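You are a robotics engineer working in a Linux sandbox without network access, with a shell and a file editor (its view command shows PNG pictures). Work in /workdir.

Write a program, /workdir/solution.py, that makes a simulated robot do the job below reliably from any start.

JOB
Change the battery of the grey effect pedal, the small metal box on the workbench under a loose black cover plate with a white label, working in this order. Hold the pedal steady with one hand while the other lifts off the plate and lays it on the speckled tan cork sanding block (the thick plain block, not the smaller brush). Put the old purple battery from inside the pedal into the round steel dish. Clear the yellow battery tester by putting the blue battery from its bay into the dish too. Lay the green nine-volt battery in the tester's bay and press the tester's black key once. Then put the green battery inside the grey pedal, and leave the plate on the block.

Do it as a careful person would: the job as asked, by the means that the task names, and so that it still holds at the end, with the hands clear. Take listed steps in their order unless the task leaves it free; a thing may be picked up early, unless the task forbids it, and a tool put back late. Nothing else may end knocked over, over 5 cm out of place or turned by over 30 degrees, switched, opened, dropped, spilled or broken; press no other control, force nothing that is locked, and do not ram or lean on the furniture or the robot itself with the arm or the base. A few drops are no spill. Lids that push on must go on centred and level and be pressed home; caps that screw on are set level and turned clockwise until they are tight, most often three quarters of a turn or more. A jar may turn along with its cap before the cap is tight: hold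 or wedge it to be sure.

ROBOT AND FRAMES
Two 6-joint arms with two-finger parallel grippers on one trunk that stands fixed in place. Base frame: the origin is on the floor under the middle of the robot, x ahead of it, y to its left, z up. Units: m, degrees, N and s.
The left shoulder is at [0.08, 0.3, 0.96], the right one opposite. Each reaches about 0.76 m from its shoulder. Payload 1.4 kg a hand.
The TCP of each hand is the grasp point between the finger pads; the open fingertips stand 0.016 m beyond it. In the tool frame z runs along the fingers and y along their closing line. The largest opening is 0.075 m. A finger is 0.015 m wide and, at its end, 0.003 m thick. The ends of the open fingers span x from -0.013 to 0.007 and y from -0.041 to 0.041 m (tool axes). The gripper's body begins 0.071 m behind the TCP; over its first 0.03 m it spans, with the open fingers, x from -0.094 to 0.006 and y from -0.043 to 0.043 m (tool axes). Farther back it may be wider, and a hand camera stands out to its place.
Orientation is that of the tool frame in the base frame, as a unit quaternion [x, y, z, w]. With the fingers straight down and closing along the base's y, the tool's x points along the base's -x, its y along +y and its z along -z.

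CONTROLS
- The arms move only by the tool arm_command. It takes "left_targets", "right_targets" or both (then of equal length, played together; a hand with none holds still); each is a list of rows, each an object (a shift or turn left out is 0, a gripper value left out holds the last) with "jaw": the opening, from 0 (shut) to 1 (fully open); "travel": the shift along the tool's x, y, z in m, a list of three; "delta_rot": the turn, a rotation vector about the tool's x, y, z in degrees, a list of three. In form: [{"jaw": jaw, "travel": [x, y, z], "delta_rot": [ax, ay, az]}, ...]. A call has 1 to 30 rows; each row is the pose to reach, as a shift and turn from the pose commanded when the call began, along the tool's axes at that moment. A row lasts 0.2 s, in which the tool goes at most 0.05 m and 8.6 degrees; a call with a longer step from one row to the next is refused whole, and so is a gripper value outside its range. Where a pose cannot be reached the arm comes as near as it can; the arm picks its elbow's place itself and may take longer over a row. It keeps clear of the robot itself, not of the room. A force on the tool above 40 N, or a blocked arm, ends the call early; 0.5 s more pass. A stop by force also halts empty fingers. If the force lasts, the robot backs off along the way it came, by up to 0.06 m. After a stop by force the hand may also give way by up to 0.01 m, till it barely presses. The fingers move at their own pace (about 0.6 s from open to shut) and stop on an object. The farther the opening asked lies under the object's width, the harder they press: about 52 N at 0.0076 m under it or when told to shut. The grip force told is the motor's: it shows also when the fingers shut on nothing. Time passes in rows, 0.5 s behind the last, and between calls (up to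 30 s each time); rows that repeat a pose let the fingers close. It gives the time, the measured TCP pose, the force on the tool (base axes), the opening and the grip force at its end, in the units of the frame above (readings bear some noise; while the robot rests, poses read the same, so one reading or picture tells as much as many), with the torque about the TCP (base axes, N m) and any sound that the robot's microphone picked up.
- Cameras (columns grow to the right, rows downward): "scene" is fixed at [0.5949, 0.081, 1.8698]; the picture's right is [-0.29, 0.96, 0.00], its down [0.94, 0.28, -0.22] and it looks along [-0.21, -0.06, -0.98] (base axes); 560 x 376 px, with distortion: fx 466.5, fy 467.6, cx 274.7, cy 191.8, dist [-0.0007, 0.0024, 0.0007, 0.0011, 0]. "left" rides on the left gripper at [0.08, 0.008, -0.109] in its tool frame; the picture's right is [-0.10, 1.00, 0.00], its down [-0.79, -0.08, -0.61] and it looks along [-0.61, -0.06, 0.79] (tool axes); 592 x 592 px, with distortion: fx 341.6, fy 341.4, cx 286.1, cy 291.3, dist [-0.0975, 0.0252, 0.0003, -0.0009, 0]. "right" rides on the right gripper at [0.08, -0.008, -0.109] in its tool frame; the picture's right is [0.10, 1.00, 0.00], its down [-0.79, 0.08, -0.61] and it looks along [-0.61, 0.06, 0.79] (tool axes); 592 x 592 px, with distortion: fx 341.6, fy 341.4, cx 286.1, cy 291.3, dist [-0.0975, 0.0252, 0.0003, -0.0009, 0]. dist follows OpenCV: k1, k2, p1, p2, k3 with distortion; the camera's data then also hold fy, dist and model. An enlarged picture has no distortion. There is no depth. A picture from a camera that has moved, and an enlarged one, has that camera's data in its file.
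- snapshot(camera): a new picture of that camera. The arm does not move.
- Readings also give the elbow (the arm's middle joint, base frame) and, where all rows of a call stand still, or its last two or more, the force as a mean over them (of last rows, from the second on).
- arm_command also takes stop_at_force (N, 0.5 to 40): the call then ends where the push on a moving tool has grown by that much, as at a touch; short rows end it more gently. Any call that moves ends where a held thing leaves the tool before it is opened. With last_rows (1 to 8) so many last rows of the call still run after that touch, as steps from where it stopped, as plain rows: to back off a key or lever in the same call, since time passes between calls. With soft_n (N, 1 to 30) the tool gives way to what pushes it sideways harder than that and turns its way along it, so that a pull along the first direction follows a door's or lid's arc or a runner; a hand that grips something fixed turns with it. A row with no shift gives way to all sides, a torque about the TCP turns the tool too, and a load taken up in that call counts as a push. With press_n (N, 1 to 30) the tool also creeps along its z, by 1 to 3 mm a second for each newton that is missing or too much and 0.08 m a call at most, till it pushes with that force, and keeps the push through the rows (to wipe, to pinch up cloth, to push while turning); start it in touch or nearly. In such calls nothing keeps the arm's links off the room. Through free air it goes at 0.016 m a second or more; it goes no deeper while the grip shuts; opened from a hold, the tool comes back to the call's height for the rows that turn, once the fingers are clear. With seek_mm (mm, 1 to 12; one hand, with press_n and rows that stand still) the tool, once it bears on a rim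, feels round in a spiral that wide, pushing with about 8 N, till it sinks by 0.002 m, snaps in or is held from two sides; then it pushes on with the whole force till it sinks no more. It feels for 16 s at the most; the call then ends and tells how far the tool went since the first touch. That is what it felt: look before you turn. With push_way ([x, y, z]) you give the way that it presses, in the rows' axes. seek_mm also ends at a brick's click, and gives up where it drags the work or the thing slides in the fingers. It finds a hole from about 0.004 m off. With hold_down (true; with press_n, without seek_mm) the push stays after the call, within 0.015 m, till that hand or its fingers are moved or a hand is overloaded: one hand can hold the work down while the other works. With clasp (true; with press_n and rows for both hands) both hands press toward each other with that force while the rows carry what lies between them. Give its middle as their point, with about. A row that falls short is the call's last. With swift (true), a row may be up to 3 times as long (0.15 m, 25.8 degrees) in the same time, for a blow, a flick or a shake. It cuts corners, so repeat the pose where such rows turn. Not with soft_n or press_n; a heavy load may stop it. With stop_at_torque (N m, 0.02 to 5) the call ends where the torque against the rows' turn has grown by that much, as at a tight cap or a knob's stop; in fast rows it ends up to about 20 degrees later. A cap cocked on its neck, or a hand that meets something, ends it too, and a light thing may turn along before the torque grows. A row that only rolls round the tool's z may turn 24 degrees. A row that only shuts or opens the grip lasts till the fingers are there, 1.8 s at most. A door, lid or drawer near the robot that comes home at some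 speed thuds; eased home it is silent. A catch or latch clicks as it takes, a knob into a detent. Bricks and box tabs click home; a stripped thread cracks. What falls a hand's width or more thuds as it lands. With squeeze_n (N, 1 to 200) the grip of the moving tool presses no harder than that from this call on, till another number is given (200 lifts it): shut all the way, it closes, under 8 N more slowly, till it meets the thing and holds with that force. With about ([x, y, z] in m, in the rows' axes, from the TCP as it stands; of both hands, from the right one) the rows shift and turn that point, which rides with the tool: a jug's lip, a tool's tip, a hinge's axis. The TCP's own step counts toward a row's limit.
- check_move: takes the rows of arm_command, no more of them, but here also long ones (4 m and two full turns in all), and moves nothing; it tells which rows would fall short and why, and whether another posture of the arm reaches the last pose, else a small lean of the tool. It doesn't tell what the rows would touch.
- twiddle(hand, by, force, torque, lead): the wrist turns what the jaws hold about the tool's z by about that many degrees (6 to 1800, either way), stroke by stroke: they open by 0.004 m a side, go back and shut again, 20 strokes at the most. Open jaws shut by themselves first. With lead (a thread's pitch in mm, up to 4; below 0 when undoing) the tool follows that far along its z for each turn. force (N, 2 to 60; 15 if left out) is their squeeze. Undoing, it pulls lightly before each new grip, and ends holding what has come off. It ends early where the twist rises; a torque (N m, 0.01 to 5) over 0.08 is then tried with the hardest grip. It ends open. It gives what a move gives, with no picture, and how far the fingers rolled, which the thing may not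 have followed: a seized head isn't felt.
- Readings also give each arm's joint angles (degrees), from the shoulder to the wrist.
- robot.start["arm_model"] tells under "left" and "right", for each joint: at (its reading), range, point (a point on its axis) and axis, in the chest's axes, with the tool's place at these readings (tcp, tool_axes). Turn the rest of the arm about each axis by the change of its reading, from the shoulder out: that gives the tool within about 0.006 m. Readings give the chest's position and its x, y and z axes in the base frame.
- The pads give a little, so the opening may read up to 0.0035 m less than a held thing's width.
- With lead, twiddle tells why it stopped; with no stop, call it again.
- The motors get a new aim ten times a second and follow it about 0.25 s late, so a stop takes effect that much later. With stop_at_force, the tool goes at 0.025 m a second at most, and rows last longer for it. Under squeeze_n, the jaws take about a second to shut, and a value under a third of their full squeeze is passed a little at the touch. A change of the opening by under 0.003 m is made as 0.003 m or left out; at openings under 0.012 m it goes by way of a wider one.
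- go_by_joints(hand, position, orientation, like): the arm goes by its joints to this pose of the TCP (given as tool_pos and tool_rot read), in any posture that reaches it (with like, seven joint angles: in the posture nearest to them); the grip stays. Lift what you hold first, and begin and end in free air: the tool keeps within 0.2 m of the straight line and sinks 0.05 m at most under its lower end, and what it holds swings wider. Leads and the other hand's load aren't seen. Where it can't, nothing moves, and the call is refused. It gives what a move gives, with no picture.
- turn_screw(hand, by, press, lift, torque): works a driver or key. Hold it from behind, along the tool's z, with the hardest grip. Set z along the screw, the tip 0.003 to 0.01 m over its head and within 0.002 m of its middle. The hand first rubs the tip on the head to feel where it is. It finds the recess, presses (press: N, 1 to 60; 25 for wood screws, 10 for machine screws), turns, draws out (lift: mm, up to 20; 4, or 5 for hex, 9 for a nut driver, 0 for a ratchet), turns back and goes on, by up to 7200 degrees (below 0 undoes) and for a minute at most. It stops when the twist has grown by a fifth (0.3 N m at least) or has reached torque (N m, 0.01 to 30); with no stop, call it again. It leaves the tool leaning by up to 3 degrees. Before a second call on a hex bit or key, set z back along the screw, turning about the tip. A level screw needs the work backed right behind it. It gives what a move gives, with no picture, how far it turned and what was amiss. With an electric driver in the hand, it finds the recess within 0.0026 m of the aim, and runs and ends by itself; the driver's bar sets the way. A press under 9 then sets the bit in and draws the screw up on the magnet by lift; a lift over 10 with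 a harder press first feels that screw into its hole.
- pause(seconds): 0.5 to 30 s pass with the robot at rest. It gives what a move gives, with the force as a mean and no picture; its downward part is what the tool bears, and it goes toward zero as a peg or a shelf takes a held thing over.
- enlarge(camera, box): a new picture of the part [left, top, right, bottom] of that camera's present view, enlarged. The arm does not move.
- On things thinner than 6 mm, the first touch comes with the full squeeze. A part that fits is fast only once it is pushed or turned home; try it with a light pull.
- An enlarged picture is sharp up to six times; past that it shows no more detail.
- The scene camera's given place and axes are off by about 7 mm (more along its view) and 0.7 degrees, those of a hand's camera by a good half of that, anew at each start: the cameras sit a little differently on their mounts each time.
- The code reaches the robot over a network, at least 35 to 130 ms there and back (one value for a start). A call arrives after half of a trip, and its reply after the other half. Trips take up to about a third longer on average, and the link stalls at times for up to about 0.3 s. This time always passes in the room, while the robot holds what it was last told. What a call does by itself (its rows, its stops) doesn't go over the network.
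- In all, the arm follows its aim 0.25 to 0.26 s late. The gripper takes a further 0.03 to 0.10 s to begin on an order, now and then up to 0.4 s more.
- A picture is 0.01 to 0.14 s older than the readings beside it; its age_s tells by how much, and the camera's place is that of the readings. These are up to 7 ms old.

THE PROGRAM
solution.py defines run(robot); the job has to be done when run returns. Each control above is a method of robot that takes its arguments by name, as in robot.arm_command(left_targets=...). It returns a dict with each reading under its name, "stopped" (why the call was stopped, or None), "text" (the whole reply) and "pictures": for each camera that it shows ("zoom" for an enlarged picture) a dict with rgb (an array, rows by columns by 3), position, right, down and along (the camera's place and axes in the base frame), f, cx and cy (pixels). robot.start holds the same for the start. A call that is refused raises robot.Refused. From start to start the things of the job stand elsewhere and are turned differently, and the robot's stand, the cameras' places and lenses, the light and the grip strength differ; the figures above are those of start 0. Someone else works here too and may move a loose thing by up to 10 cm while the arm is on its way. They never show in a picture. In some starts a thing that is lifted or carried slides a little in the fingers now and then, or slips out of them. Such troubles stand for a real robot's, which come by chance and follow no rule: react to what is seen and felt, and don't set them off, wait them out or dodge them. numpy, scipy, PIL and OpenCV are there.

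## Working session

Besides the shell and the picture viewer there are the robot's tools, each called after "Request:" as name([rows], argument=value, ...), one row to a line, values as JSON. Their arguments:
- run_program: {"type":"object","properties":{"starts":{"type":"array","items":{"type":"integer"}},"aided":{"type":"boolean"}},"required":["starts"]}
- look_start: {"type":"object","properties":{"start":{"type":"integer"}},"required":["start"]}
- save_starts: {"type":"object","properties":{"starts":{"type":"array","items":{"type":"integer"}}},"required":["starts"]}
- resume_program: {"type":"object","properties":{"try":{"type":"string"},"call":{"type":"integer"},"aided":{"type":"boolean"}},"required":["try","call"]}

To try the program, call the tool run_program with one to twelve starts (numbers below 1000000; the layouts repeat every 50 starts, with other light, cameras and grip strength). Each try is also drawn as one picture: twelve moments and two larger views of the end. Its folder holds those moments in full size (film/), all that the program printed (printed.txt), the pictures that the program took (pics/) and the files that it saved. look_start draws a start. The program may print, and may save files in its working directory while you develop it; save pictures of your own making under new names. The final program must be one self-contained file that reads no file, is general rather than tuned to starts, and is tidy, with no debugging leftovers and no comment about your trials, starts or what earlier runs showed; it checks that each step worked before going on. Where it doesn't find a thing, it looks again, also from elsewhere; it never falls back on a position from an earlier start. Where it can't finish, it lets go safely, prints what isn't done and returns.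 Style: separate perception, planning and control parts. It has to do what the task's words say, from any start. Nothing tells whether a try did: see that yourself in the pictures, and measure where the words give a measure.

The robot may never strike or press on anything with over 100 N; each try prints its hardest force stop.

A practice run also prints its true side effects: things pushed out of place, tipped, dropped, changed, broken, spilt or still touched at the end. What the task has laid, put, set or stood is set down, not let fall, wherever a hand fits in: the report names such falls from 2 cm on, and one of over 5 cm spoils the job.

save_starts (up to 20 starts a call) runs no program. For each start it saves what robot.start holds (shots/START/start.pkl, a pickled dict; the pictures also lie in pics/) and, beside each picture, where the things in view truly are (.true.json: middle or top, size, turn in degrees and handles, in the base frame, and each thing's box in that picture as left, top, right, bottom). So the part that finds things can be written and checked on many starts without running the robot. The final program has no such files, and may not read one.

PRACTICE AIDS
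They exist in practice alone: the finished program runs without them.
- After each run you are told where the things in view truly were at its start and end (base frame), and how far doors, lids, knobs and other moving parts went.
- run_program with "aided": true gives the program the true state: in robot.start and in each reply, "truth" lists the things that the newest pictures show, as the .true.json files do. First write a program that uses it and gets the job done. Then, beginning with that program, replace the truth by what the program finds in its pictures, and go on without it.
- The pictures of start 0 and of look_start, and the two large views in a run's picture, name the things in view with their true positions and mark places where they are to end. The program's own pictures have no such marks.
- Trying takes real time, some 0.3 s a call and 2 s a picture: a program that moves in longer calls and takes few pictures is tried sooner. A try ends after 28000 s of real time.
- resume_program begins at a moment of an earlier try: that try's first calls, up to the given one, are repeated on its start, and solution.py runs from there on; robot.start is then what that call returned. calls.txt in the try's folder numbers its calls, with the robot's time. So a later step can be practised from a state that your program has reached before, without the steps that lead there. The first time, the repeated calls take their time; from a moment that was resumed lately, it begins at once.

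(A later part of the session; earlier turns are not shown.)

Request:
run_program(starts=[238,239,252,253,254,255,256,257,258,259,260,261], aided=true)

```text
start 238: the program ran to its end; ended at 403 s after 202 calls; force stops 0; side effects: none; picture: runs/052_start238/film.png
truly, at the start (base frame, m): grey effect pedal middle [0.52, 0.03, 0.904], turned 0.0 degrees; pedal base plate middle [0.495, 0.036, 0.929], turned 0.0 degrees; sanding block middle [0.433, 0.187, 0.895], turned 96.0 degrees; old nine-volt battery middle [0.548, 0.029, 0.904], turned -90.0 degrees; steel parts dish middle [0.592, 0.225, 0.901], turned 87.0 degrees; blue nine-volt battery middle [0.552, -0.125, 0.902], turned -90.0 degrees; green nine-volt battery middle [0.415, -0.037, 0.888], turned 147.0 degrees; tester bay top [0.552, -0.123, 0.894], turned -90.0 degrees; battery test key middle [0.552, -0.185, 0.909], slid to -0.0 (shut 0.0, open 0.002); battery tester middle [0.57, -0.15, 0.893], turned -90.0 degrees; grey pedal jack middle [0.496, -0.009, 0.902], turned to 0.0 degrees (shut 0.0, open 8.0); top bench drawer middle [0.585, -0.57, 0.76], slid to 0.0 (shut 0.0, open 0.36); pot holding block middle [0.725, 0.355, 0.895], turned -90.0 degrees; red hookup wire middle [0.725, 0.338, 0.908], turned -90.0 degrees; volume pot middle [0.725, 0.37, 0.903], turned -90.0 degrees; desoldering wick middle [0.741, 0.214, 0.884], turned -20.0 degrees
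truly, at the end (base frame, m): grey effect pedal middle [0.521, 0.029, 0.904], turned -1.0 degrees; pedal base plate middle [0.437, 0.186, 0.911], turned -85.0 degrees; old nine-volt battery middle [0.579, 0.204, 0.902], turned -30.0 degrees; steel parts dish middle [0.592, 0.225, 0.901], turned 87.0 degrees; blue nine-volt battery middle [0.594, 0.25, 0.902], turned -1.0 degrees; green nine-volt battery middle [0.554, 0.03, 0.904], turned -91.0 degrees; tester bay top [0.554, -0.124, 0.894], turned -90.0 degrees; battery test key middle [0.553, -0.186, 0.909], slid to -0.0 (shut 0.0, open 0.002); battery tester middle [0.572, -0.151, 0.893], turned -90.0 degrees; grey pedal jack middle [0.497, -0.01, 0.902], turned to 0.0 degrees (shut 0.0, open 8.0)
truly, parts that move: battery test key slides from 0 (shut) to 2 (open) mm: -0 at the start, -0 to 2 on the way, -0 at the end; grey pedal jack turns from 0 (shut) to 8 (open) degrees: 0 at the start, 0 to 0 on the way, 0 at the end; top bench drawer slides from 0 (shut) to 360 (open) mm: 0 at the start, 0 to 0 on the way, 0 at the end
The battery is changed.
real time 607

start 239: the program ran to its end; ended at 408 s after 215 calls; force stops 0; side effects: none; picture: runs/052_start239/film.png
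truly, at the start (base frame, m): grey effect pedal middle [0.52, -0.07, 0.904], turned 0.0 degrees; pedal base plate middle [0.495, -0.064, 0.929], turned 0.0 degrees; sanding block middle [0.44, 0.051, 0.895], turned 75.0 degrees; old nine-volt battery middle [0.548, -0.071, 0.904], turned -90.0 degrees; steel parts dish middle [0.6, 0.1, 0.901], turned -90.0 degrees; blue nine-volt battery middle [0.552, -0.225, 0.902], turned -90.0 degrees; green nine-volt battery middle [0.475, -0.144, 0.888], turned 179.0 degrees; tester bay top [0.552, -0.223, 0.894], turned -90.0 degrees; battery test key middle [0.552, -0.285, 0.909], slid to -0.0 (shut 0.0, open 0.002); battery tester middle [0.57, -0.25, 0.893], turned -90.0 degrees; grey pedal jack middle [0.496, -0.109, 0.902], turned to 0.0 degrees (shut 0.0, open 8.0); volume pot middle [0.725, 0.27, 0.903], turned -90.0 degrees; pot holding block middle [0.725, 0.255, 0.895], turned -90.0 degrees
truly, at the end (base frame, m): grey effect pedal middle [0.521, -0.071, 0.904], turned 0.0 degrees; pedal base plate middle [0.444, 0.05, 0.911], turned -104.0 degrees; sanding block middle [0.44, 0.051, 0.895], turned 75.0 degrees; old nine-volt battery middle [0.587, 0.085, 0.902], turned -150.0 degrees; steel parts dish middle [0.6, 0.1, 0.901], turned -90.0 degrees; blue nine-volt battery middle [0.586, 0.117, 0.902], turned -150.0 degrees; green nine-volt battery middle [0.549, -0.071, 0.904], turned -90.0 degrees; tester bay top [0.555, -0.225, 0.894], turned -90.0 degrees; battery test key middle [0.555, -0.286, 0.909], slid to -0.0 (shut 0.0, open 0.002); grey pedal jack middle [0.497, -0.11, 0.902], turned to 0.0 degrees (shut 0.0, open 8.0); battery tester middle [0.572, -0.251, 0.893], turned -90.0 degrees
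truly, parts that move: battery test key slides from 0 (shut) to 2 (open) mm: -0 at the start, -0 to 2 on the way, -0 at the end; grey pedal jack turns from 0 (shut) to 8 (open) degrees: 0 at the start, 0 to 0 on the way, 0 at the end
The battery is changed.
real time 684

start 252: the program ran to its end; ended at 332 s after 176 calls; force stops 0; side effects: none; picture: runs/052_start252/film.png
truly, at the start (base frame, m): grey effect pedal middle [0.47, -0.02, 0.904], turned 0.0 degrees; pedal base plate middle [0.445, -0.014, 0.929], turned 0.0 degrees; sanding block middle [0.416, 0.176, 0.895], turned 104.0 degrees; old nine-volt battery middle [0.498, -0.021, 0.904], turned -90.0 degrees; steel parts dish middle [0.55, 0.15, 0.901], turned -90.0 degrees; blue nine-volt battery middle [0.502, -0.175, 0.902], turned -90.0 degrees; green nine-volt battery middle [0.415, -0.108, 0.888], turned -141.0 degrees; tester bay top [0.502, -0.173, 0.894], turned -90.0 degrees; battery test key middle [0.502, -0.235, 0.909], slid to -0.0 (shut 0.0, open 0.002); battery tester middle [0.52, -0.2, 0.893], turned -90.0 degrees; grey pedal jack middle [0.446, -0.059, 0.902], turned to 0.0 degrees (shut 0.0, open 8.0); pot holding block middle [0.675, 0.305, 0.895], turned -90.0 degrees; volume pot middle [0.675, 0.32, 0.903], turned -90.0 degrees; red hookup wire middle [0.675, 0.288, 0.908], turned -90.0 degrees; desoldering wick middle [0.691, 0.164, 0.884], turned -20.0 degrees; scorched soldering board middle [0.715, 0.315, 0.883], turned -90.0 degrees
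truly, at the end (base frame, m): grey effect pedal middle [0.47, -0.02, 0.904], turned 0.0 degrees; pedal base plate middle [0.418, 0.178, 0.911], turned -76.0 degrees; sanding block middle [0.416, 0.176, 0.895], turned 104.0 degrees; old nine-volt battery middle [0.554, 0.175, 0.902], turned -1.0 degrees; steel parts dish middle [0.55, 0.15, 0.901], turned -90.0 degrees; blue nine-volt battery middle [0.552, 0.129, 0.902], turned -31.0 degrees; green nine-volt battery middle [0.501, -0.02, 0.904], turned -90.0 degrees; tester bay top [0.505, -0.173, 0.894], turned -90.0 degrees; battery test key middle [0.504, -0.235, 0.909], slid to -0.0 (shut 0.0, open 0.002); battery tester middle [0.522, -0.2, 0.893], turned -90.0 degrees; grey pedal jack middle [0.446, -0.059, 0.902], turned to 0.0 degrees (shut 0.0, open 8.0); volume pot middle [0.675, 0.32, 0.903], turned -90.0 degrees; pot holding block middle [0.675, 0.305, 0.895], turned -90.0 degrees; red hookup wire middle [0.675, 0.288, 0.908], turned -90.0 degrees
truly, parts that move: battery test key slides from 0 (shut) to 2 (open) mm: -0 at the start, -0 to 2 on the way, -0 at the end; grey pedal jack turns from 0 (shut) to 8 (open) degrees: 0 at the start, 0 to 0 on the way, 0 at the end; top bench drawer slides from 0 (shut) to 360 (open) mm: 0 at the start, 0 to 0 on the way, 0 at the end
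The battery is changed.
real time 575

start 253: the program ran to its end; ended at 470 s after 294 calls; force stops 0; side effects: none; picture: runs/052_start253/film.png
truly, at the start (base frame, m): grey effect pedal middle [0.52, 0.03, 0.904], turned 0.0 degrees; pedal base plate middle [0.495, 0.036, 0.929], turned 0.0 degrees; sanding block middle [0.474, 0.165, 0.895], turned -94.0 degrees; old nine-volt battery middle [0.548, 0.029, 0.904], turned -90.0 degrees; steel parts dish middle [0.6, 0.2, 0.901], turned -90.0 degrees; blue nine-volt battery middle [0.552, -0.125, 0.902], turned -90.0 degrees; green nine-volt battery middle [0.423, -0.05, 0.888], turned -5.0 degrees; tester bay top [0.552, -0.123, 0.894], turned -90.0 degrees; battery test key middle [0.552, -0.185, 0.909], slid to -0.0 (shut 0.0, open 0.002); battery tester middle [0.57, -0.15, 0.893], turned -90.0 degrees; top bench drawer middle [0.585, -0.57, 0.76], slid to 0.0 (shut 0.0, open 0.36); pot holding block middle [0.725, 0.355, 0.895], turned -90.0 degrees; red hookup wire middle [0.725, 0.338, 0.908], turned -90.0 degrees; volume pot middle [0.725, 0.37, 0.903], turned -90.0 degrees; desoldering wick middle [0.741, 0.214, 0.884], turned -20.0 degrees; red plectrum middle [0.714, 0.145, 0.881], turned -60.0 degrees
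truly, at the end (base frame, m): grey effect pedal middle [0.521, 0.03, 0.904], turned 1.0 degrees; pedal base plate middle [0.473, 0.162, 0.911], turned -94.0 degrees; sanding block middle [0.475, 0.169, 0.895], turned -95.0 degrees; old nine-volt battery middle [0.606, 0.176, 0.902], turned 2.0 degrees; steel parts dish middle [0.6, 0.2, 0.901], turned -90.0 degrees; blue nine-volt battery middle [0.602, 0.225, 0.902], turned 0.0 degrees; green nine-volt battery middle [0.554, 0.034, 0.904], turned -78.0 degrees; tester bay top [0.554, -0.124, 0.894], turned -90.0 degrees; battery test key middle [0.554, -0.186, 0.909], slid to -0.0 (shut 0.0, open 0.002); battery tester middle [0.572, -0.151, 0.893], turned -90.0 degrees; grey pedal jack middle [0.498, -0.009, 0.902], turned to 0.0 degrees (shut 0.0, open 8.0)
truly, parts that move: battery test key slides from 0 (shut) to 2 (open) mm: -0 at the start, -0 to 2 on the way, -0 at the end; top bench drawer slides from 0 (shut) to 360 (open) mm: 0 at the start, 0 to 0 on the way, 0 at the end; grey pedal jack turns from 0 (shut) to 8 (open) degrees: 0 at the start, 0 to 0 on the way, 0 at the end
The battery is changed.
real time 705

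start 254: the program ran to its end; ended at 384 s after 214 calls; force stops 0; side effects: none; picture: runs/052_start254/film.png
truly, at the start (base frame, m): grey effect pedal middle [0.52, -0.07, 0.904], turned 0.0 degrees; pedal base plate middle [0.495, -0.064, 0.929], turned 0.0 degrees; sanding block middle [0.44, 0.068, 0.895], turned -122.0 degrees; old nine-volt battery middle [0.548, -0.071, 0.904], turned -90.0 degrees; steel parts dish middle [0.591, 0.1, 0.901], turned -83.0 degrees; blue nine-volt battery middle [0.552, -0.225, 0.902], turned -90.0 degrees; green nine-volt battery middle [0.485, -0.183, 0.888], turned 0.0 degrees; tester bay top [0.552, -0.223, 0.894], turned -90.0 degrees; battery test key middle [0.552, -0.285, 0.909], slid to -0.0 (shut 0.0, open 0.002); grey pedal jack middle [0.496, -0.109, 0.902], turned to 0.0 degrees (shut 0.0, open 8.0); battery tester middle [0.57, -0.25, 0.893], turned -90.0 degrees
truly, at the end (base frame, m): grey effect pedal middle [0.52, -0.069, 0.904], turned 1.0 degrees; pedal base plate middle [0.447, 0.064, 0.911], turned -31.0 degrees; sanding block middle [0.44, 0.068, 0.895], turned -122.0 degrees; old nine-volt battery middle [0.578, 0.085, 0.902], turned -149.0 degrees; steel parts dish middle [0.591, 0.1, 0.901], turned -83.0 degrees; blue nine-volt battery middle [0.575, 0.119, 0.902], turned -151.0 degrees; green nine-volt battery middle [0.551, -0.068, 0.904], turned -89.0 degrees; tester bay top [0.555, -0.227, 0.894], turned -90.0 degrees; battery test key middle [0.554, -0.289, 0.909], slid to -0.0 (shut 0.0, open 0.002); battery tester middle [0.572, -0.254, 0.893], turned -90.0 degrees; grey pedal jack middle [0.497, -0.108, 0.902], turned to 0.0 degrees (shut 0.0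, open 8.0)
truly, parts that move: battery test key slides from 0 (shut) to 2 (open) mm: -0 at the start, -0 to 2 on the way, -0 at the end; grey pedal jack turns from 0 (shut) to 8 (open) degrees: 0 at the start, 0 to 0 on the way, 0 at the end
Trying again: the green battery is not where it was.
The battery is changed.
real time 671

start 255: the program ran to its end; ended at 297 s after 169 calls; force stops 0; side effects: none; picture: runs/052_start255/film.png
truly, at the start (base frame, m): grey effect pedal middle [0.47, -0.07, 0.904], turned 0.0 degrees; pedal base plate middle [0.445, -0.064, 0.929], turned 0.0 degrees; sanding block middle [0.399, 0.032, 0.895], turned 161.0 degrees; old nine-volt battery middle [0.498, -0.071, 0.904], turned -90.0 degrees; steel parts dish middle [0.55, 0.1, 0.901], turned -90.0 degrees; blue nine-volt battery middle [0.502, -0.225, 0.902], turned -90.0 degrees; green nine-volt battery middle [0.403, -0.219, 0.888], turned 6.0 degrees; tester bay top [0.502, -0.223, 0.894], turned -90.0 degrees; battery test key middle [0.502, -0.285, 0.909], slid to -0.0 (shut 0.0, open 0.002); battery tester middle [0.52, -0.25, 0.893], turned -90.0 degrees; grey pedal jack middle [0.446, -0.109, 0.902], turned to 0.0 degrees (shut 0.0, open 8.0); scorched soldering board middle [0.715, 0.265, 0.883], turned -90.0 degrees; desoldering wick middle [0.691, 0.114, 0.884], turned -20.0 degrees; red plectrum middle [0.664, 0.045, 0.881], turned -60.0 degrees; spare guitar neck middle [0.678, -0.509, 0.89], turned -90.0 degrees
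truly, at the end (base frame, m): grey effect pedal middle [0.469, -0.07, 0.904], turned 0.0 degrees; pedal base plate middle [0.401, 0.032, 0.911], turned -19.0 degrees; sanding block middle [0.399, 0.032, 0.895], turned 161.0 degrees; old nine-volt battery middle [0.537, 0.085, 0.902], turned -148.0 degrees; steel parts dish middle [0.55, 0.1, 0.901], turned -90.0 degrees; blue nine-volt battery middle [0.535, 0.121, 0.902], turned -150.0 degrees; green nine-volt battery middle [0.5, -0.071, 0.904], turned -89.0 degrees; tester bay top [0.501, -0.223, 0.894], turned -90.0 degrees; battery test key middle [0.501, -0.285, 0.909], slid to -0.0 (shut 0.0, open 0.002); battery tester middle [0.518, -0.25, 0.893], turned -90.0 degrees; grey pedal jack middle [0.445, -0.109, 0.902], turned to 0.0 degrees (shut 0.0, open 8.0); volume pot middle [0.675, 0.27, 0.903], turned -90.0 degrees; pot holding block middle [0.675, 0.255, 0.895], turned -90.0 degrees
truly, parts that move: battery test key slides from 0 (shut) to 2 (open) mm: -0 at the start, -0 to 2 on the way, -0 at the end; grey pedal jack turns from 0 (shut) to 8 (open) degrees: 0 at the start, 0 to 0 on the way, 0 at the end
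The battery is changed.
real time 484

start 256: the program ran to its end; ended at 392 s after 208 calls; force stops 0; side effects: none; picture: runs/052_start256/film.png
truly, at the start (base frame, m): grey effect pedal middle [0.52, 0.03, 0.904], turned 0.0 degrees; pedal base plate middle [0.495, 0.036, 0.929], turned 0.0 degrees; sanding block middle [0.433, 0.164, 0.895], turned 70.0 degrees; old nine-volt battery middle [0.548, 0.029, 0.904], turned -90.0 degrees; steel parts dish middle [0.6, 0.2, 0.901], turned -90.0 degrees; blue nine-volt battery middle [0.552, -0.125, 0.902], turned -90.0 degrees; green nine-volt battery middle [0.465, -0.08, 0.888], turned -35.0 degrees; tester bay top [0.552, -0.123, 0.894], turned -90.0 degrees; battery test key middle [0.552, -0.185, 0.909], slid to -0.0 (shut 0.0, open 0.002); battery tester middle [0.57, -0.15, 0.893], turned -90.0 degrees; top bench drawer middle [0.585, -0.57, 0.76], slid to 0.0 (shut 0.0, open 0.36); pot holding block middle [0.725, 0.355, 0.895], turned -90.0 degrees; red hookup wire middle [0.725, 0.338, 0.908], turned -90.0 degrees; volume pot middle [0.725, 0.37, 0.903], turned -90.0 degrees; desoldering wick middle [0.741, 0.214, 0.884], turned -20.0 degrees; spare guitar neck middle [0.728, -0.409, 0.89], turned -90.0 degrees
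truly, at the end (base frame, m): grey effect pedal middle [0.521, 0.027, 0.904], turned 0.0 degrees; pedal base plate middle [0.437, 0.164, 0.911], turned 71.0 degrees; sanding block middle [0.433, 0.164, 0.895], turned 70.0 degrees; old nine-volt battery middle [0.603, 0.174, 0.902], turned 2.0 degrees; steel parts dish middle [0.6, 0.2, 0.901], turned -90.0 degrees; blue nine-volt battery middle [0.603, 0.226, 0.902], turned 1.0 degrees; green nine-volt battery middle [0.548, 0.025, 0.904], turned -90.0 degrees; tester bay top [0.554, -0.123, 0.894], turned -90.0 degrees; battery test key middle [0.554, -0.185, 0.909], slid to -0.0 (shut 0.0, open 0.002); battery tester middle [0.572, -0.15, 0.893], turned -90.0 degrees; grey pedal jack middle [0.497, -0.012, 0.902], turned to 0.0 degrees (shut 0.0, open 8.0)
truly, parts that move: battery test key slides from 0 (shut) to 2 (open) mm: -0 at the start, -0 to 2 on the way, -0 at the end; top bench drawer slides from 0 (shut) to 360 (open) mm: 0 at the start, 0 to 0 on the way, 0 at the end; grey pedal jack turns from 0 (shut) to 8 (open) degrees: 0 at the start, 0 to 0 on the way, 0 at the end
The battery is changed.
real time 623

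start 257: the program ran to its end; ended at 349 s after 188 calls; force stops 0; side effects: none; picture: runs/052_start257/film.png
truly, at the start (base frame, m): grey effect pedal middle [0.47, -0.02, 0.904], turned 0.0 degrees; pedal base plate middle [0.445, -0.014, 0.929], turned 0.0 degrees; sanding block middle [0.398, 0.261, 0.895], turned 146.0 degrees; old nine-volt battery middle [0.498, -0.021, 0.904], turned -90.0 degrees; steel parts dish middle [0.55, 0.15, 0.901], turned -90.0 degrees; blue nine-volt battery middle [0.502, -0.175, 0.902], turned -90.0 degrees; green nine-volt battery middle [0.425, -0.187, 0.888], turned -85.0 degrees; tester bay top [0.502, -0.173, 0.894], turned -90.0 degrees; battery test key middle [0.502, -0.235, 0.909], slid to -0.0 (shut 0.0, open 0.002); battery tester middle [0.52, -0.2, 0.893], turned -90.0 degrees; grey pedal jack middle [0.446, -0.059, 0.902], turned to 0.0 degrees (shut 0.0, open 8.0); pot holding block middle [0.675, 0.305, 0.895], turned -90.0 degrees; red hookup wire middle [0.675, 0.288, 0.908], turned -90.0 degrees; desoldering wick middle [0.691, 0.164, 0.884], turned -20.0 degrees; volume pot middle [0.675, 0.32, 0.903], turned -90.0 degrees; red plectrum middle [0.664, 0.095, 0.881], turned -60.0 degrees
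truly, at the end (base frame, m): grey effect pedal middle [0.47, -0.019, 0.904], turned 1.0 degrees; pedal base plate middle [0.398, 0.261, 0.911], turned -34.0 degrees; old nine-volt battery middle [0.57, 0.132, 0.902], turned 29.0 degrees; steel parts dish middle [0.55, 0.15, 0.901], turned -90.0 degrees; blue nine-volt battery middle [0.536, 0.171, 0.902], turned -59.0 degrees; green nine-volt battery middle [0.499, -0.017, 0.904], turned -90.0 degrees; tester bay top [0.501, -0.174, 0.894], turned -89.0 degrees; battery test key middle [0.502, -0.235, 0.909], slid to -0.0 (shut 0.0, open 0.002); battery tester middle [0.519, -0.2, 0.893], turned -89.0 degrees; grey pedal jack middle [0.446, -0.057, 0.902], turned to 0.0 degrees (shut 0.0, open 8.0); volume pot middle [0.675, 0.32, 0.903], turned -90.0 degrees
truly, parts that move: battery test key slides from 0 (shut) to 2 (open) mm: -0 at the start, -0 to 2 on the way, -0 at the end; grey pedal jack turns from 0 (shut) to 8 (open) degrees: 0 at the start, 0 to 0 on the way, 0 at the end; top bench drawer slides from 0 (shut) to 360 (open) mm: 0 at the start, 0 to 0 on the way, 0 at the end
Trying again: the green battery slipped out of the right hand.
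The battery is changed.
real time 543

start 258: the program ran to its end; ended at 342 s after 194 calls; force stops 0; side effects: none; picture: runs/052_start258/film.png
truly, at the start (base frame, m): grey effect pedal middle [0.52, -0.02, 0.904], turned 0.0 degrees; pedal base plate middle [0.495, -0.014, 0.929], turned 0.0 degrees; sanding block middle [0.445, 0.239, 0.895], turned -123.0 degrees; old nine-volt battery middle [0.548, -0.021, 0.904], turned -90.0 degrees; steel parts dish middle [0.6, 0.15, 0.901], turned -90.0 degrees; blue nine-volt battery middle [0.552, -0.175, 0.902], turned -90.0 degrees; green nine-volt battery middle [0.463, -0.112, 0.888], turned 157.0 degrees; tester bay top [0.552, -0.173, 0.894], turned -90.0 degrees; battery test key middle [0.552, -0.235, 0.909], slid to -0.0 (shut 0.0, open 0.002); battery tester middle [0.57, -0.2, 0.893], turned -90.0 degrees; grey pedal jack middle [0.496, -0.059, 0.902], turned to 0.0 degrees (shut 0.0, open 8.0); pot holding block middle [0.725, 0.305, 0.895], turned -90.0 degrees; volume pot middle [0.725, 0.32, 0.903], turned -90.0 degrees; red hookup wire middle [0.725, 0.288, 0.908], turned -90.0 degrees; desoldering wick middle [0.741, 0.164, 0.884], turned -20.0 degrees; top bench drawer middle [0.585, -0.62, 0.76], slid to 0.0 (shut 0.0, open 0.36)
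truly, at the end (base frame, m): grey effect pedal middle [0.52, -0.022, 0.904], turned 0.0 degrees; pedal base plate middle [0.448, 0.24, 0.911], turned 58.0 degrees; sanding block middle [0.445, 0.239, 0.895], turned -123.0 degrees; old nine-volt battery middle [0.606, 0.123, 0.902], turned -1.0 degrees; steel parts dish middle [0.6, 0.15, 0.901], turned -90.0 degrees; blue nine-volt battery middle [0.606, 0.176, 0.902], turned 0.0 degrees; green nine-volt battery middle [0.549, -0.022, 0.904], turned -89.0 degrees; tester bay top [0.556, -0.173, 0.894], turned -91.0 degrees; battery test key middle [0.555, -0.234, 0.909], slid to -0.0 (shut 0.0, open 0.002); battery tester middle [0.573, -0.199, 0.893], turned -91.0 degrees; grey pedal jack middle [0.497, -0.061, 0.902], turned to 0.0 degrees (shut 0.0, open 8.0)
truly, parts that move: battery test key slides from 0 (shut) to 2 (open) mm: -0 at the start, -0 to 2 on the way, -0 at the end; grey pedal jack turns from 0 (shut) to 8 (open) degrees: 0 at the start, 0 to 0 on the way, 0 at the end; top bench drawer slides from 0 (shut) to 360 (open) mm: 0 at the start, 0 to 0 on the way, 0 at the end
The battery is changed.
real time 567

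start 259: the program ran to its end; ended at 427 s after 224 calls; force stops 0; side effects: none; picture: runs/052_start259/film.png
truly, at the start (base frame, m): grey effect pedal middle [0.47, -0.02, 0.904], turned 0.0 degrees; pedal base plate middle [0.445, -0.014, 0.929], turned 0.0 degrees; sanding block middle [0.381, 0.161, 0.895], turned -52.0 degrees; old nine-volt battery middle [0.498, -0.021, 0.904], turned -90.0 degrees; steel parts dish middle [0.54, 0.135, 0.901], turned 3.0 degrees; blue nine-volt battery middle [0.502, -0.175, 0.902], turned -90.0 degrees; green nine-volt battery middle [0.427, -0.134, 0.888], turned -3.0 degrees; tester bay top [0.502, -0.173, 0.894], turned -90.0 degrees; battery test key middle [0.502, -0.235, 0.909], slid to -0.0 (shut 0.0, open 0.002); battery tester middle [0.52, -0.2, 0.893], turned -90.0 degrees; grey pedal jack middle [0.446, -0.059, 0.902], turned to 0.0 degrees (shut 0.0, open 8.0); pot holding block middle [0.675, 0.305, 0.895], turned -90.0 degrees; volume pot middle [0.675, 0.32, 0.903], turned -90.0 degrees; red hookup wire middle [0.675, 0.288, 0.908], turned -90.0 degrees; desoldering wick middle [0.691, 0.164, 0.884], turned -20.0 degrees; scorched soldering board middle [0.715, 0.315, 0.883], turned -90.0 degrees
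truly, at the end (base frame, m): grey effect pedal middle [0.47, -0.02, 0.904], turned 0.0 degrees; pedal base plate middle [0.386, 0.161, 0.911], turned -52.0 degrees; sanding block middle [0.381, 0.161, 0.895], turned -52.0 degrees; old nine-volt battery middle [0.565, 0.115, 0.902], turned 28.0 degrees; steel parts dish middle [0.54, 0.135, 0.901], turned 3.0 degrees; blue nine-volt battery middle [0.518, 0.139, 0.902], turned -150.0 degrees; green nine-volt battery middle [0.5, -0.019, 0.904], turned -90.0 degrees; tester bay top [0.502, -0.173, 0.894], turned -90.0 degrees; battery test key middle [0.502, -0.235, 0.909], slid to -0.0 (shut 0.0, open 0.002); battery tester middle [0.52, -0.2, 0.893], turned -90.0 degrees; grey pedal jack middle [0.446, -0.059, 0.902], turned to 0.0 degrees (shut 0.0, open 8.0); volume pot middle [0.675, 0.32, 0.903], turned -90.0 degrees; pot holding block middle [0.675, 0.305, 0.895], turned -90.0 degrees; red hookup wire middle [0.675, 0.288, 0.908], turned -90.0 degrees
truly, parts that move: battery test key slides from 0 (shut) to 2 (open) mm: -0 at the start, -0 to 2 on the way, -0 at the end; grey pedal jack turns from 0 (shut) to 8 (open) degrees: 0 at the start, 0 to 0 on the way, 0 at the end; top bench drawer slides from 0 (shut) to 360 (open) mm: 0 at the start, 0 to 0 on the way, 0 at the end
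Trying again: the green battery slipped out of the right hand.
The battery is changed.
real time 759

start 260: the program ran to its end; ended at 378 s after 212 calls; force stops 0; side effects: none; picture: runs/052_start260/film.png
truly, at the start (base frame, m): grey effect pedal middle [0.47, -0.02, 0.904], turned 0.0 degrees; pedal base plate middle [0.445, -0.014, 0.929], turned 0.0 degrees; sanding block middle [0.375, 0.134, 0.895], turned -88.0 degrees; old nine-volt battery middle [0.498, -0.021, 0.904], turned -90.0 degrees; steel parts dish middle [0.55, 0.15, 0.901], turned -90.0 degrees; blue nine-volt battery middle [0.502, -0.175, 0.902], turned -90.0 degrees; green nine-volt battery middle [0.44, -0.134, 0.888], turned -47.0 degrees; tester bay top [0.502, -0.173, 0.894], turned -90.0 degrees; battery test key middle [0.502, -0.235, 0.909], slid to -0.0 (shut 0.0, open 0.002); battery tester middle [0.52, -0.2, 0.893], turned -90.0 degrees; grey pedal jack middle [0.446, -0.059, 0.902], turned to 0.0 degrees (shut 0.0, open 8.0); desoldering wick middle [0.691, 0.164, 0.884], turned -20.0 degrees; scorched soldering board middle [0.715, 0.315, 0.883], turned -90.0 degrees; top bench drawer middle [0.535, -0.62, 0.76], slid to 0.0 (shut 0.0, open 0.36); red plectrum middle [0.664, 0.095, 0.881], turned -60.0 degrees; spare guitar neck middle [0.678, -0.459, 0.89], turned -90.0 degrees
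truly, at the end (base frame, m): grey effect pedal middle [0.471, -0.02, 0.904], turned 0.0 degrees; pedal base plate middle [0.377, 0.136, 0.911], turned -87.0 degrees; sanding block middle [0.375, 0.134, 0.895], turned -87.0 degrees; old nine-volt battery middle [0.534, 0.13, 0.902], turned -30.0 degrees; steel parts dish middle [0.55, 0.15, 0.901], turned -90.0 degrees; blue nine-volt battery middle [0.571, 0.167, 0.902], turned -30.0 degrees; green nine-volt battery middle [0.501, -0.02, 0.904], turned -90.0 degrees; tester bay top [0.502, -0.174, 0.894], turned -88.0 degrees; battery test key middle [0.503, -0.236, 0.909], slid to -0.0 (shut 0.0, open 0.002); battery tester middle [0.52, -0.2, 0.893], turned -88.0 degrees; grey pedal jack middle [0.447, -0.059, 0.902], turned to 0.0 degrees (shut 0.0, open 8.0); volume pot middle [0.675, 0.32, 0.903], turned -90.0 degrees; pot holding block middle [0.675, 0.305, 0.895], turned -90.0 degrees; red hookup wire middle [0.675, 0.288, 0.908], turned -90.0 degrees
truly, parts that move: battery test key slides from 0 (shut) to 2 (open) mm: -0 at the start, -0 to 2 on the way, -0 at the end; grey pedal jack turns from 0 (shut) to 8 (open) degrees: 0 at the start, 0 to 0 on the way, 0 at the end; top bench drawer slides from 0 (shut) to 360 (open) mm: 0 at the start, 0 to 0 on the way, 0 at the end
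Trying again: the purple battery slipped out of the left hand.
The battery is changed.
real time 631

start 261: the program ran to its end; ended at 451 s after 242 calls; force stops 0; side effects: none; picture: runs/052_start261/film.png
truly, at the start (base frame, m): grey effect pedal middle [0.52, 0.03, 0.904], turned 0.0 degrees; pedal base plate middle [0.495, 0.036, 0.929], turned 0.0 degrees; sanding block middle [0.445, 0.181, 0.895], turned 4.0 degrees; old nine-volt battery middle [0.548, 0.029, 0.904], turned -90.0 degrees; steel parts dish middle [0.6, 0.2, 0.901], turned -90.0 degrees; blue nine-volt battery middle [0.552, -0.125, 0.902], turned -90.0 degrees; green nine-volt battery middle [0.443, -0.059, 0.888], turned -170.0 degrees; tester bay top [0.552, -0.123, 0.894], turned -90.0 degrees; battery test key middle [0.552, -0.185, 0.909], slid to -0.0 (shut 0.0, open 0.002); battery tester middle [0.57, -0.15, 0.893], turned -90.0 degrees; top bench drawer middle [0.585, -0.57, 0.76], slid to 0.0 (shut 0.0, open 0.36); pot holding block middle [0.725, 0.355, 0.895], turned -90.0 degrees; red hookup wire middle [0.725, 0.338, 0.908], turned -90.0 degrees; volume pot middle [0.725, 0.37, 0.903], turned -90.0 degrees; desoldering wick middle [0.741, 0.214, 0.884], turned -20.0 degrees; red plectrum middle [0.714, 0.145, 0.881], turned -60.0 degrees
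truly, at the end (base frame, m): grey effect pedal middle [0.521, 0.031, 0.904], turned 1.0 degrees; pedal base plate middle [0.448, 0.181, 0.911], turned 5.0 degrees; old nine-volt battery middle [0.588, 0.181, 0.902], turned -29.0 degrees; steel parts dish middle [0.6, 0.2, 0.901], turned -90.0 degrees; blue nine-volt battery middle [0.622, 0.219, 0.902], turned -30.0 degrees; green nine-volt battery middle [0.553, 0.033, 0.904], turned -79.0 degrees; tester bay top [0.553, -0.129, 0.894], turned -89.0 degrees; battery test key middle [0.555, -0.19, 0.909], slid to -0.0 (shut 0.0, open 0.002); battery tester middle [0.572, -0.155, 0.893], turned -89.0 degrees; grey pedal jack middle [0.498, -0.008, 0.902], turned to 0.0 degrees (shut 0.0, open 8.0)
truly, parts that move: battery test key slides from 0 (shut) to 2 (open) mm: -0 at the start, -0 to 2 on the way, -0 at the end; top bench drawer slides from 0 (shut) to 360 (open) mm: 0 at the start, 0 to 0 on the way, 0 at the end; grey pedal jack turns from 0 (shut) to 8 (open) degrees: 0 at the start, 0 to 0 on the way, 0 at the end
Trying again: the blue battery slipped out of the right hand.
Trying again: the blue battery slipped out of the right hand.
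The battery is changed.
real time 706
```

```bash
cd /workdir; for d in runs/052_*; do echo -n "$(basename $d): $(grep -o click $d/trace.txt | wc -l) "; done; echo; grep -l SLID runs/052_*/trace.txt; grep -n "MOVE\|INSPECT\| plan \|approach\|PRINT" runs/052_start253/trace.txt | cut -c1-170; cat src/41_goals.py | sed -n 1,80p
```

```text
052_start238: 1 052_start239: 1 052_start252: 1 052_start253: 1 052_start254: 1 052_start255: 1 052_start256: 1 052_start257: 1 052_start258: 1 052_start259: 1 052_start260: 1 052_start261: 1 
13:MOVE plate
14:INSPECT plate
18:INSPECT pedal
23: approach right pedal cost 3.12 at [581.9 -10.2 934.9] yaw 54 pitch 45 roll 0 open 22
37: approach left plate cost 2.96 at [447.2  31.7 936.4] yaw -1 pitch 40 roll 0 open 75
66: approach left block cost 1.93 at [487.  221.  920.6] yaw -94 pitch 40 roll 6 open 75
118:INSPECT plate
122:MOVE purple battery
123:INSPECT purple battery
128: plan 0.2s ('left purple battery cost 4.89 at [555.6  29.  921.4] yaw -70 pitch 40 roll 0 open 40', '->', 'dish', '')
130: approach left purple battery cost 4.89 at [555.6  29.  921.4] yaw -70 pitch 40 roll 0 open 40
200: approach left dish cost 0.00 at [599.1 170.7 920.6] yaw -1 pitch 39 roll 0 open 30
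212:INSPECT purple battery
215:MOVE blue battery
216:INSPECT blue battery
220: plan 1.5s ('right blue battery cost 2.51 at [ 558.  -128.3  923.7] yaw 0 pitch 25 roll 0 open 68', '->', 'bench', (np.float64(0.23560036526281847), array([ 0.5, -0.1
222: approach right blue battery cost 2.51 at [ 558.  -128.3  923.7] yaw 0 pitch 25 roll 0 open 68
234: approach right bench cost 0.24 at [ 485.6 -116.9  910. ] yaw 60 pitch 26 roll -0 open 52
246:INSPECT blue battery
249: plan 0.4s ('left blue battery cost 1.01 at [ 476.  -108.9  902.8] yaw -30 pitch 35 roll -0 open 46', '->', 'dish', '')
251: approach left blue battery cost 1.01 at [ 476.  -108.9  902.8] yaw -30 pitch 35 roll -0 open 46
272: approach left dish cost 0.55 at [594.4 222.4 912.5] yaw -0 pitch 43 roll 0 open 30
284:INSPECT blue battery
287:MOVE green battery
288:INSPECT green battery
292: plan 2.7s ('right green battery cost 1.38 at [432.  -57.8 906.1] yaw 85 pitch 30 roll 0 open 62', '->', 'tester', '')
294: approach right green battery cost 1.38 at [432.  -57.8 906.1] yaw 85 pitch 30 roll 0 open 62
306: approach right tester cost 0.91 at [ 556.4 -121.9  925.5] yaw -0 pitch 31 roll -7 open 51
352:INSPECT green battery
356: approach right tester cost 0.56 at [ 559.8 -188.6  928.3] yaw 15 pitch 20 roll -0 open 0
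364:MOVE green battery
365:INSPECT green battery
368: plan 0.2s ('right green battery cost 5.66 at [ 557.9 -125.3  923.5] yaw -1 pitch 35 roll 0 open 57', '->', 'pedal', '')
370: approach right green battery cost 5.66 at [ 557.9 -125.3  923.5] yaw -1 pitch 35 roll 0 open 57
385: approach right pedal cost 3.64 at [551.3  27.6 926.2] yaw 10 pitch 44 roll -1 open 52
404:INSPECT green battery
409:PRINT The battery is changed.
# ======================================================================================
# Planning: where things are to go
# ======================================================================================

class Goal:
    """Where a thing may be set down, in the frame of an anchor, and whether it is there.

    It may be let go tilted (degrees) or a little high (mm), at a cost; the fingers then open by
    one of `spares` (mm). `flat` asks for a thing that lies on its broad face.
    """

    tilts, drops, spares, tolerance, flat = (-16, -8, 8, 16), (0, 3, 6), (4, 10), 1.0 * MM, False

    def __init__(self, scene, anchor):
        self.scene, self.anchor, self._spots = scene, anchor, None

    def forget(self):
        self._spots = None

    def spots(self, thing):
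        """Costs and poses of the thing at the moment of letting go."""
        if self._spots is None:
            costs, spots = [], []
            leans = [(0, 0), *itertools.product(self.tilts, (0, 1))]
            for (cost, rest), (tilt, axis) in itertools.product(self.rests(thing), leans):
                spot = rest @ Pose(R=turn(upright(thing.at(rest))[0].R[:, axis], tilt))
                sunk = lowest(thing.shape.balls, rest) - lowest(thing.shape.balls, spot)
                costs += [cost + (tilt / 12) ** 2 + drop / 6 for drop in self.drops]
                spots += [spot.raised(sunk + drop * MM) for drop in self.drops]
            self._spots = np.array(costs), Pose.stack(spots)
        return self._spots

    @staticmethod
    def lying(thing, x, y, floor, yaw):
        """The thing with the same face up as now, and its length turned by `yaw`."""
        axes, half = upright(thing)
        length = axes.R[np.argmax(np.abs(axes.R[:, :2]) @ half[:2]), :2]
        yaw -= math.degrees(math.atan2(length[1], length[0]))
        return Pose((x, y, floor + half[2]), turn(Z, yaw)) @ axes.inverse()

    def crowding(self, thing, rest, room):
        """A cost that grows as the thing comes within `room` of others."""
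        gap = clearance(thing.shape.balls, self.anchor.pose @ rest,
                        self.scene.standing(thing, self.anchor), room, floor=False)
        return 2 * (1 - gap / room) ** 2 if gap > 2 * MM else np.inf

    def offset(self, thing):
        if self.anchor.pose is None:
            return np.full(3, np.inf)
        return self.anchor.pose.local(thing.pose.p)


class OnBlock(Goal):
    tilts, drops, tolerance = (-5, 5), (0,), 2.0 * MM

    def rests(self, thing):
        for yaw, x, y in itertools.product(range(0, 360, 30), (0, -10, 10), (0, -3, 3)):
            rest = self.lying(thing, x * MM, y * MM, self.anchor.shape.extent[2], yaw)
            cost = (yaw % 180 > 0) * 2.5 + abs(x) / 12 + abs(y) / 8
            cost += self.crowding(thing, rest, 0.01)
            if cost < np.inf:
                yield cost, rest

    def met(self, thing):
        return (np.abs(self.offset(thing) - Z * 0.0165) < [0.03, 0.018, 0.006]).all()


class InDish(Goal):
    drops, tolerance = (0,), 3 * MM

    def rests(self, thing):
        places = [(0, 0)] + [26 * MM * turn(Z, angle)[:2, 0] for angle in range(0, 360, 45)]
        for (x, y), yaw in itertools.product(places, range(0, 360, 30)):
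            rest = self.lying(thing, x, y, DishShape.BOTTOM * MM, yaw)
            far = np.linalg.norm(rest(thing.shape.balls[:, :3])[:, :2], axis=1).max()
            cost = (max(0, 1 - (DishShape.FLOOR * MM - far) / 0.012) + 1.5 * (x == y == 0)
                    + self.crowding(thing, rest, 0.015))
            if cost < np.inf:
                yield cost, rest
```

View /workdir/runs/052_start254/film.png

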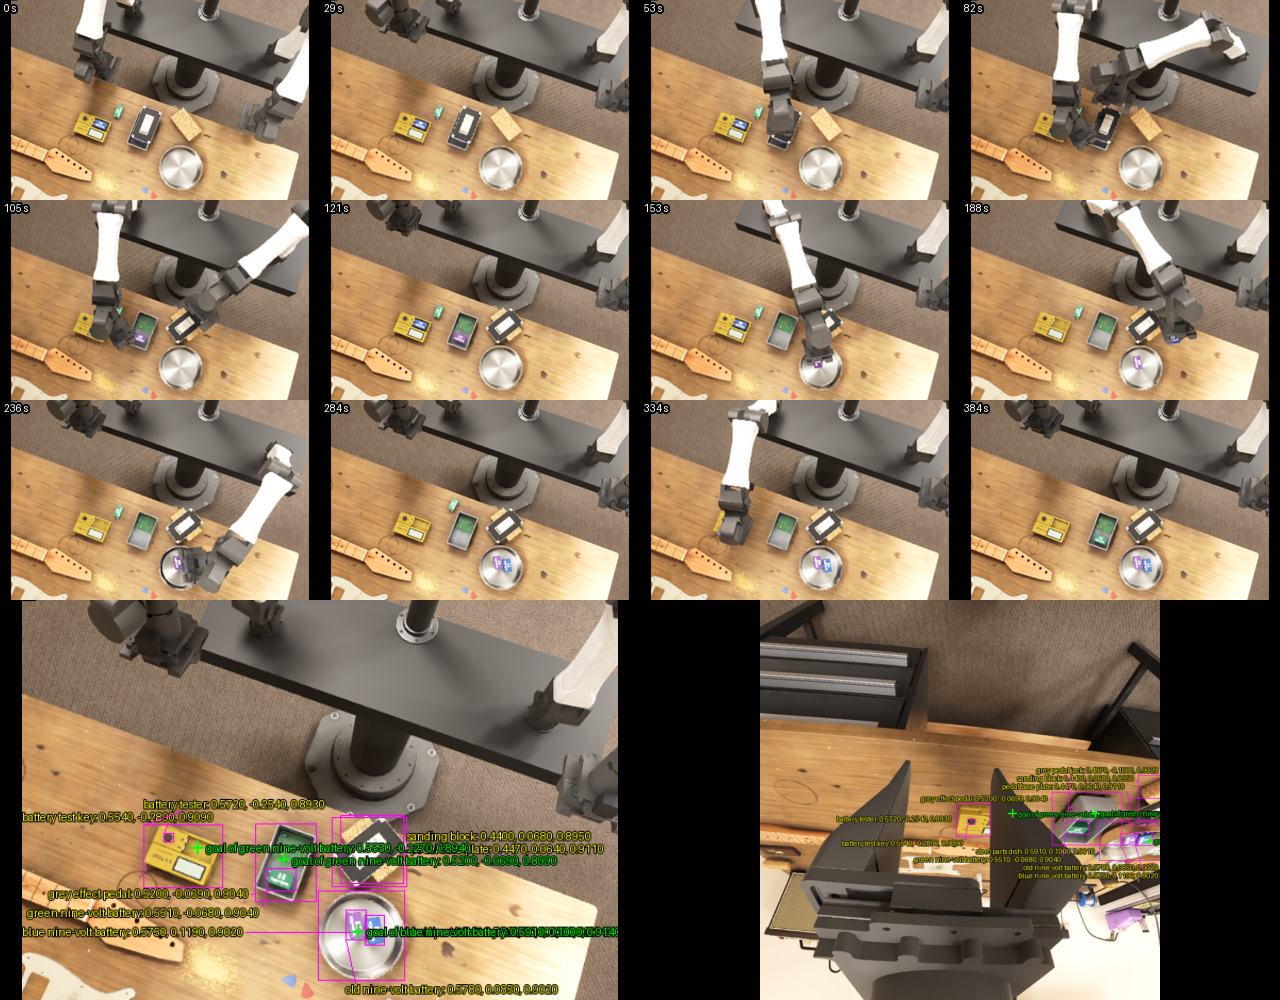

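```bash
cd /workdir && sed -n '66,117p;130,150p' runs/052_start253/trace.txt | cut -c1-175
```

```text
 approach left block cost 1.93 at [487.  221.  920.6] yaw -94 pitch 40 roll 6 open 75
   #54 t=124 left rows=30  [ 451.2  228.2 1102. ] w=70.9 g=53 F= [-0.4 -2.5  0.2]
   #55 t=126 left rows=8  [478.8 227.9 975.5] w=70.9 g=53 F= [-5.   0.1 -2.2]
  look #56 left 0.6s/m19 corr [-0.2  1.5  0.8 -0.3 -0.7  0.1] pla* 0.00/0 e[ 6.7 -4.9 13.7]-4 | ped 0.85/72 e[ 9.7 -2.2  0. ]0 | blo 0.78/116 e[ 9.7 -4.7 -0. ]0 | dis 0.87/112
     grip [-40.8   0.2  41.8]  yaw -94 pitch 40 roll 13 load tilt [-0.7 11.3]
   #57 t=128 left rows=5  [477.  219.3 944.3] w=70.9 g=53 F= [2.3 0.1 3.3]
  look #58 left 0.7s/m19 corr [0.2 2.1 0.7 0.2 0.1 0.1] pla* 0.76/41 e[ 7.1 -4.5 13.8]-2 | ped? 0.37/31 e[ 9.7 -2.2  0. ]0 | blo 0.70/88 e[ 9.1 -5.5 -0. ]1 | dis 0.87/104 e[ 8
     grip [-40.8   0.2  41.8]  yaw -94 pitch 41 roll 8 load tilt [0.8 6.4]
  steer miss [-3.1  0.  -9.3  0.2] angle 1.7
   #59 t=130 left rows=2  [476.6 217.2 942.5] w=70.9 g=53 F= [0.9 0.8 2.6]
   #60 t=131 left rows=2  [472.7 214.9 939.4] w=70.9 g=53 F= [-1.1  0.4  0.4]
   #61 t=132 left rows=2  [473.  215.2 939.3] w=70.9 g=53 F= [-0.7 -0.3  2.3]
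   #62 t=133 left rows=2  [473.  214.9 939.2] w=70.9 g=52 F= [-4.4 -0.4  0. ]
   #63 t=134 left rows=2  [472.9 215.  939.1] w=70.9 g=53 F= [-3.5 -0.7  1. ]
  look #64 left 0.6s/m19 corr [-0.1  0.5  1.2  0.1  0.1  0.1] pla* 0.32/183 e[ 7.1 -3.5 14.2]-1 | ped 0.53/32 e[ 9.4 -2.2  0. ]0 | blo 0.78/82 e[ 8.9 -5.7 -0. ]0 | dis 0.82/98
     grip [-40.8   0.2  41.8]  yaw -93 pitch 41 roll 6 load tilt [1.5 4.9]
  steer miss [ 0.8 -3.9 -5.1 -0.5] angle 1.5
   #65 t=136 left rows=2  [473.2 214.7 936.7] w=70.9 g=53 F= [2.4 1.2 2.8]
   #66 t=136 left rows=2  [473.3 214.9 936.6] w=70.9 g=52 F= [0.7 0.2 3.2]
   #67 t=137 left rows=2  [473.3 214.9 936.6] w=70.9 g=53 F= [-0.4  0.7  2.9]
   #68 t=138 left rows=2  [473.5 215.2 936.5] w=70.9 g=53 F= [-2.6  0.2  1.6]
   #69 t=139 left rows=2  [473.4 215.  936.4] w=70.9 g=53 F= [ 0.2 -0.6  3.3]
  look #70 left 1.1s/m20 corr [-0.1  0.2  0.2  0.1  0.1  0.1] pla* 0.27/180 e[ 7.5 -2.3 13.5]-1 | ped? 0.51/26 e[ 9.4 -2.2  0. ]0 | blo 0.79/79 e[ 8.6 -5.4 -0. ]0 | dis 0.80/9
     grip [-40.8   0.2  41.8]  yaw -94 pitch 41 roll 6 load tilt [1.3 5.1]
  steer miss [ 0.3 -4.  -2.6 -0.6] angle 1.4
   #71 t=142 left rows=2  [474.4 216.4 936.7] w=70.9 g=53 F= [-5.2 -1.   0.5]
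   #72 t=142 left rows=2  [474.5 216.4 936.7] w=70.9 g=53 F= [-5.6 -1.  -0.2]
   #73 t=144 left rows=2  [474.4 216.  936.8] w=70.9 g=52 F= [-4.1 -1.2  0.5]
   #74 t=144 left rows=2  [474.4 216.3 936.5] w=70.9 g=53 F= [3.6 0.2 3.1]
   #75 t=146 left rows=2  [474.5 216.4 935.5] w=70.9 g=54 F= [1.3 0.6 1.1]
  look #76 left 0.6s/m19 corr [-0.2 -1.   0.2 -0.1  0.1 -0. ] pla* 0.24/192 e[ 7.8 -2.9 12.4]-1 | ped 0.76/54 e[ 9.7 -1.9  0. ]0 | blo 0.84/75 e[ 8.7 -6.6 -0. ]-0 | dis 0.79/9
     grip [-40.8   0.2  41.8]  yaw -94 pitch 41 roll 6 load tilt [1.  4.9]
  steer miss [-0.3 -4.3 -1.7 -0.2] angle 1.0
   #77 t=147 left rows=2  [474.7 217.6 935.2] w=70.9 g=53 F= [-2.2 -0.8  0.5]
   #78 t=148 left rows=2  [474.6 218.3 935.1] w=70.9 g=53 F= [-0.6 -1.2  3.1]
   #79 t=149 left rows=2  [474.5 218.  935.1] w=70.9 g=52 F= [0.6 0.1 2. ]
   #80 t=150 left rows=2  [474.6 218.2 935. ] w=70.9 g=53 F= [ 0.6 -1.1  1.5]
   #81 t=151 left rows=2  [474.5 218.3 935. ] w=70.9 g=53 F= [ 0.1 -0.4  2.9]
  look #82 left 1.0s/m19 corr [-0.3 -1.4  0.5 -0.1  0.  -0.1] pla* 0.24/193 e[ 7.5 -2.3 12.2]-1 | ped 0.78/69 e[10.  -1.5 -0. ]0 | blo 0.83/74 e[ 8.9 -5.9 -0. ]1 | dis 0.80/97
     grip [-40.8   0.2  41.8]  yaw -94 pitch 41 roll 6 load tilt [0.8 5. ]
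  steer miss [-0.  -4.5 -1.7 -0. ] angle 0.9
   #83 t=153 left rows=2  [474.8 218.7 934.9] w=70.9 g=52 F= [ 1.3 -1.1  2.6]
   #84 t=154 left rows=2  [473.8 220.  933.1] w=70.9 g=53 F= [-0.3 -1.4  1.2]
   #85 t=155 left rows=2  [474.2 220.2 933. ] w=70.9 g=53 F= [-9.5 -2.7 -0.1]
   #86 t=156 left rows=2  [474.3 220.3 933.1] w=70.9 g=53 F= [-4.1 -2.1  0.8]
   #87 t=157 left rows=2  [474.5 220.6 932.9] w=70.9 g=53 F= [-3.7 -1.7  1.8]
   #88 t=159 left rows=6  [475.8 222.6 914. ] w=71.1 g=53 F= [-4.1 -1.6  3.1]
  lowered; off by [ 1.3 -0.2  0.9] (np.float64(0.004), 0.003) {}
   #89 t=161 left rows=3 jaw=75.0 [476.6 228.4 911.2] w=75.0 g=0 F= [ 1.1 -0.2  1.1]
   #90 t=162 left rows=4  [475.4 228.8 932.4] w=75.0 g=0 F= [-0.3  0.1 -2.8]
   #91 t=163 right rows=1 jaw=22.0 [575.2  -0.9 942.1] w=22.2 g=0 F= [ 0.2  0.7 -0.2]
   #92 t=164 right rows=3  [575.9   0.1 962.9] w=22.2 g=0 F= [-3.2 -2.2 -1.7]
 approach left purple battery cost 4.89 at [555.6  29.  921.4] yaw -70 pitch 40 roll 0 open 40
   #101 t=193 left rows=12  [554.9  39.2 956.7] w=40.0 g=0 F= [-1.1  0.   0.3]
  look #102 left 0.6s/m25 corr [-1.  -0.4 -0.5 -0.2 -0.2 -0.5] ped 0.80/237 e[ 9.2 -3.4 -0. ]-0 | tes 0.81/179 e[ 8.2 -1.6  0. ]0 | pur 0.88/26 e[ 9.3 -4.5  0.5]-0
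   #103 t=195 left rows=3  [552.9  42.4 939.8] w=40.0 g=0 F= [-3.6  1.5 -1.5]
  look #104 left 0.7s/m26 corr [ 0.  -0.  -0.1 -0.1 -0.   0.3] pla 0.72/17 e[ 8.2 -3.6  0.6]0 | ped 0.80/211 e[ 8.7 -3.8 -0. ]-0 | tes 0.87/150 e[ 7.9 -1.8  0. ]-0 | dis 0.99/
  steer miss [-5.9  5.8  5.6 -1.4] angle 3.2
   #105 t=197 left rows=2  [553.3  40.4 942.4] w=40.0 g=0 F= [-1.5  0.6 -0.9]
   #106 t=198 left rows=2  [553.7  40.7 942.5] w=40.0 g=0 F= [-5.   1.4 -2. ]
   #107 t=199 left rows=2  [553.5  40.6 942.5] w=40.0 g=0 F= [-3.4  1.4 -1. ]
   #108 t=200 left rows=2  [553.1  40.1 944.8] w=40.0 g=0 F= [ 0.4 -0.6  0.4]
   #109 t=201 left rows=2  [551.3  40.9 939.1] w=40.0 g=0 F= [ 3.2 -1.5  0.7]
  look #110 left 0.7s/m26 corr [ 0.2  0.3 -0.2  0.  -0.  -0. ] pla 0.78/18 e[ 7.9 -3.6  0.6]1 | ped 0.81/210 e[ 8.8 -3.8 -0. ]-0 | tes 0.91/144 e[ 7.9 -2.   0. ]-0 | pur 0.96/
  steer miss [-4.2  5.4  6.5 -0.8] angle 2.4
   #111 t=203 left rows=2  [552.3  39.1 950.1] w=40.0 g=0 F= [-2.9  1.2 -0.7]
   #112 t=204 left rows=2  [551.2  37.6 948.6] w=40.0 g=0 F= [0.8 0.4 1.1]
   #113 t=205 left rows=2  [551.3  37.4 948.6] w=40.0 g=0 F= [-2.5  0.3  0.6]
   #114 t=206 left rows=2  [551.3  37.4 948.6] w=40.0 g=0 F= [-1.5  0.2  0. ]
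   #115 t=207 left rows=2  [551.3  37.4 948.6] w=40.0 g=0 F= [-2.3  0.6  1. ]
  look #116 left 0.8s/m23 corr [-0.  -0.1 -0.3 -0.   0.1  0.1] ped 0.80/225 e[ 8.9 -4.2  0. ]-0 | tes 0.86/170 e[ 8.  -2.2  0. ]-0 | pur 0.94/23 e[ 9.  -5.2  0.5]-0 | blu 0.98
  steer miss [-2.9  2.2 -2.7 -0.5] angle 1.2
   #117 t=209 left rows=2  [551.   37.8 947.5] w=40.0 g=0 F= [ 2.2 -1.8  1.1]
```

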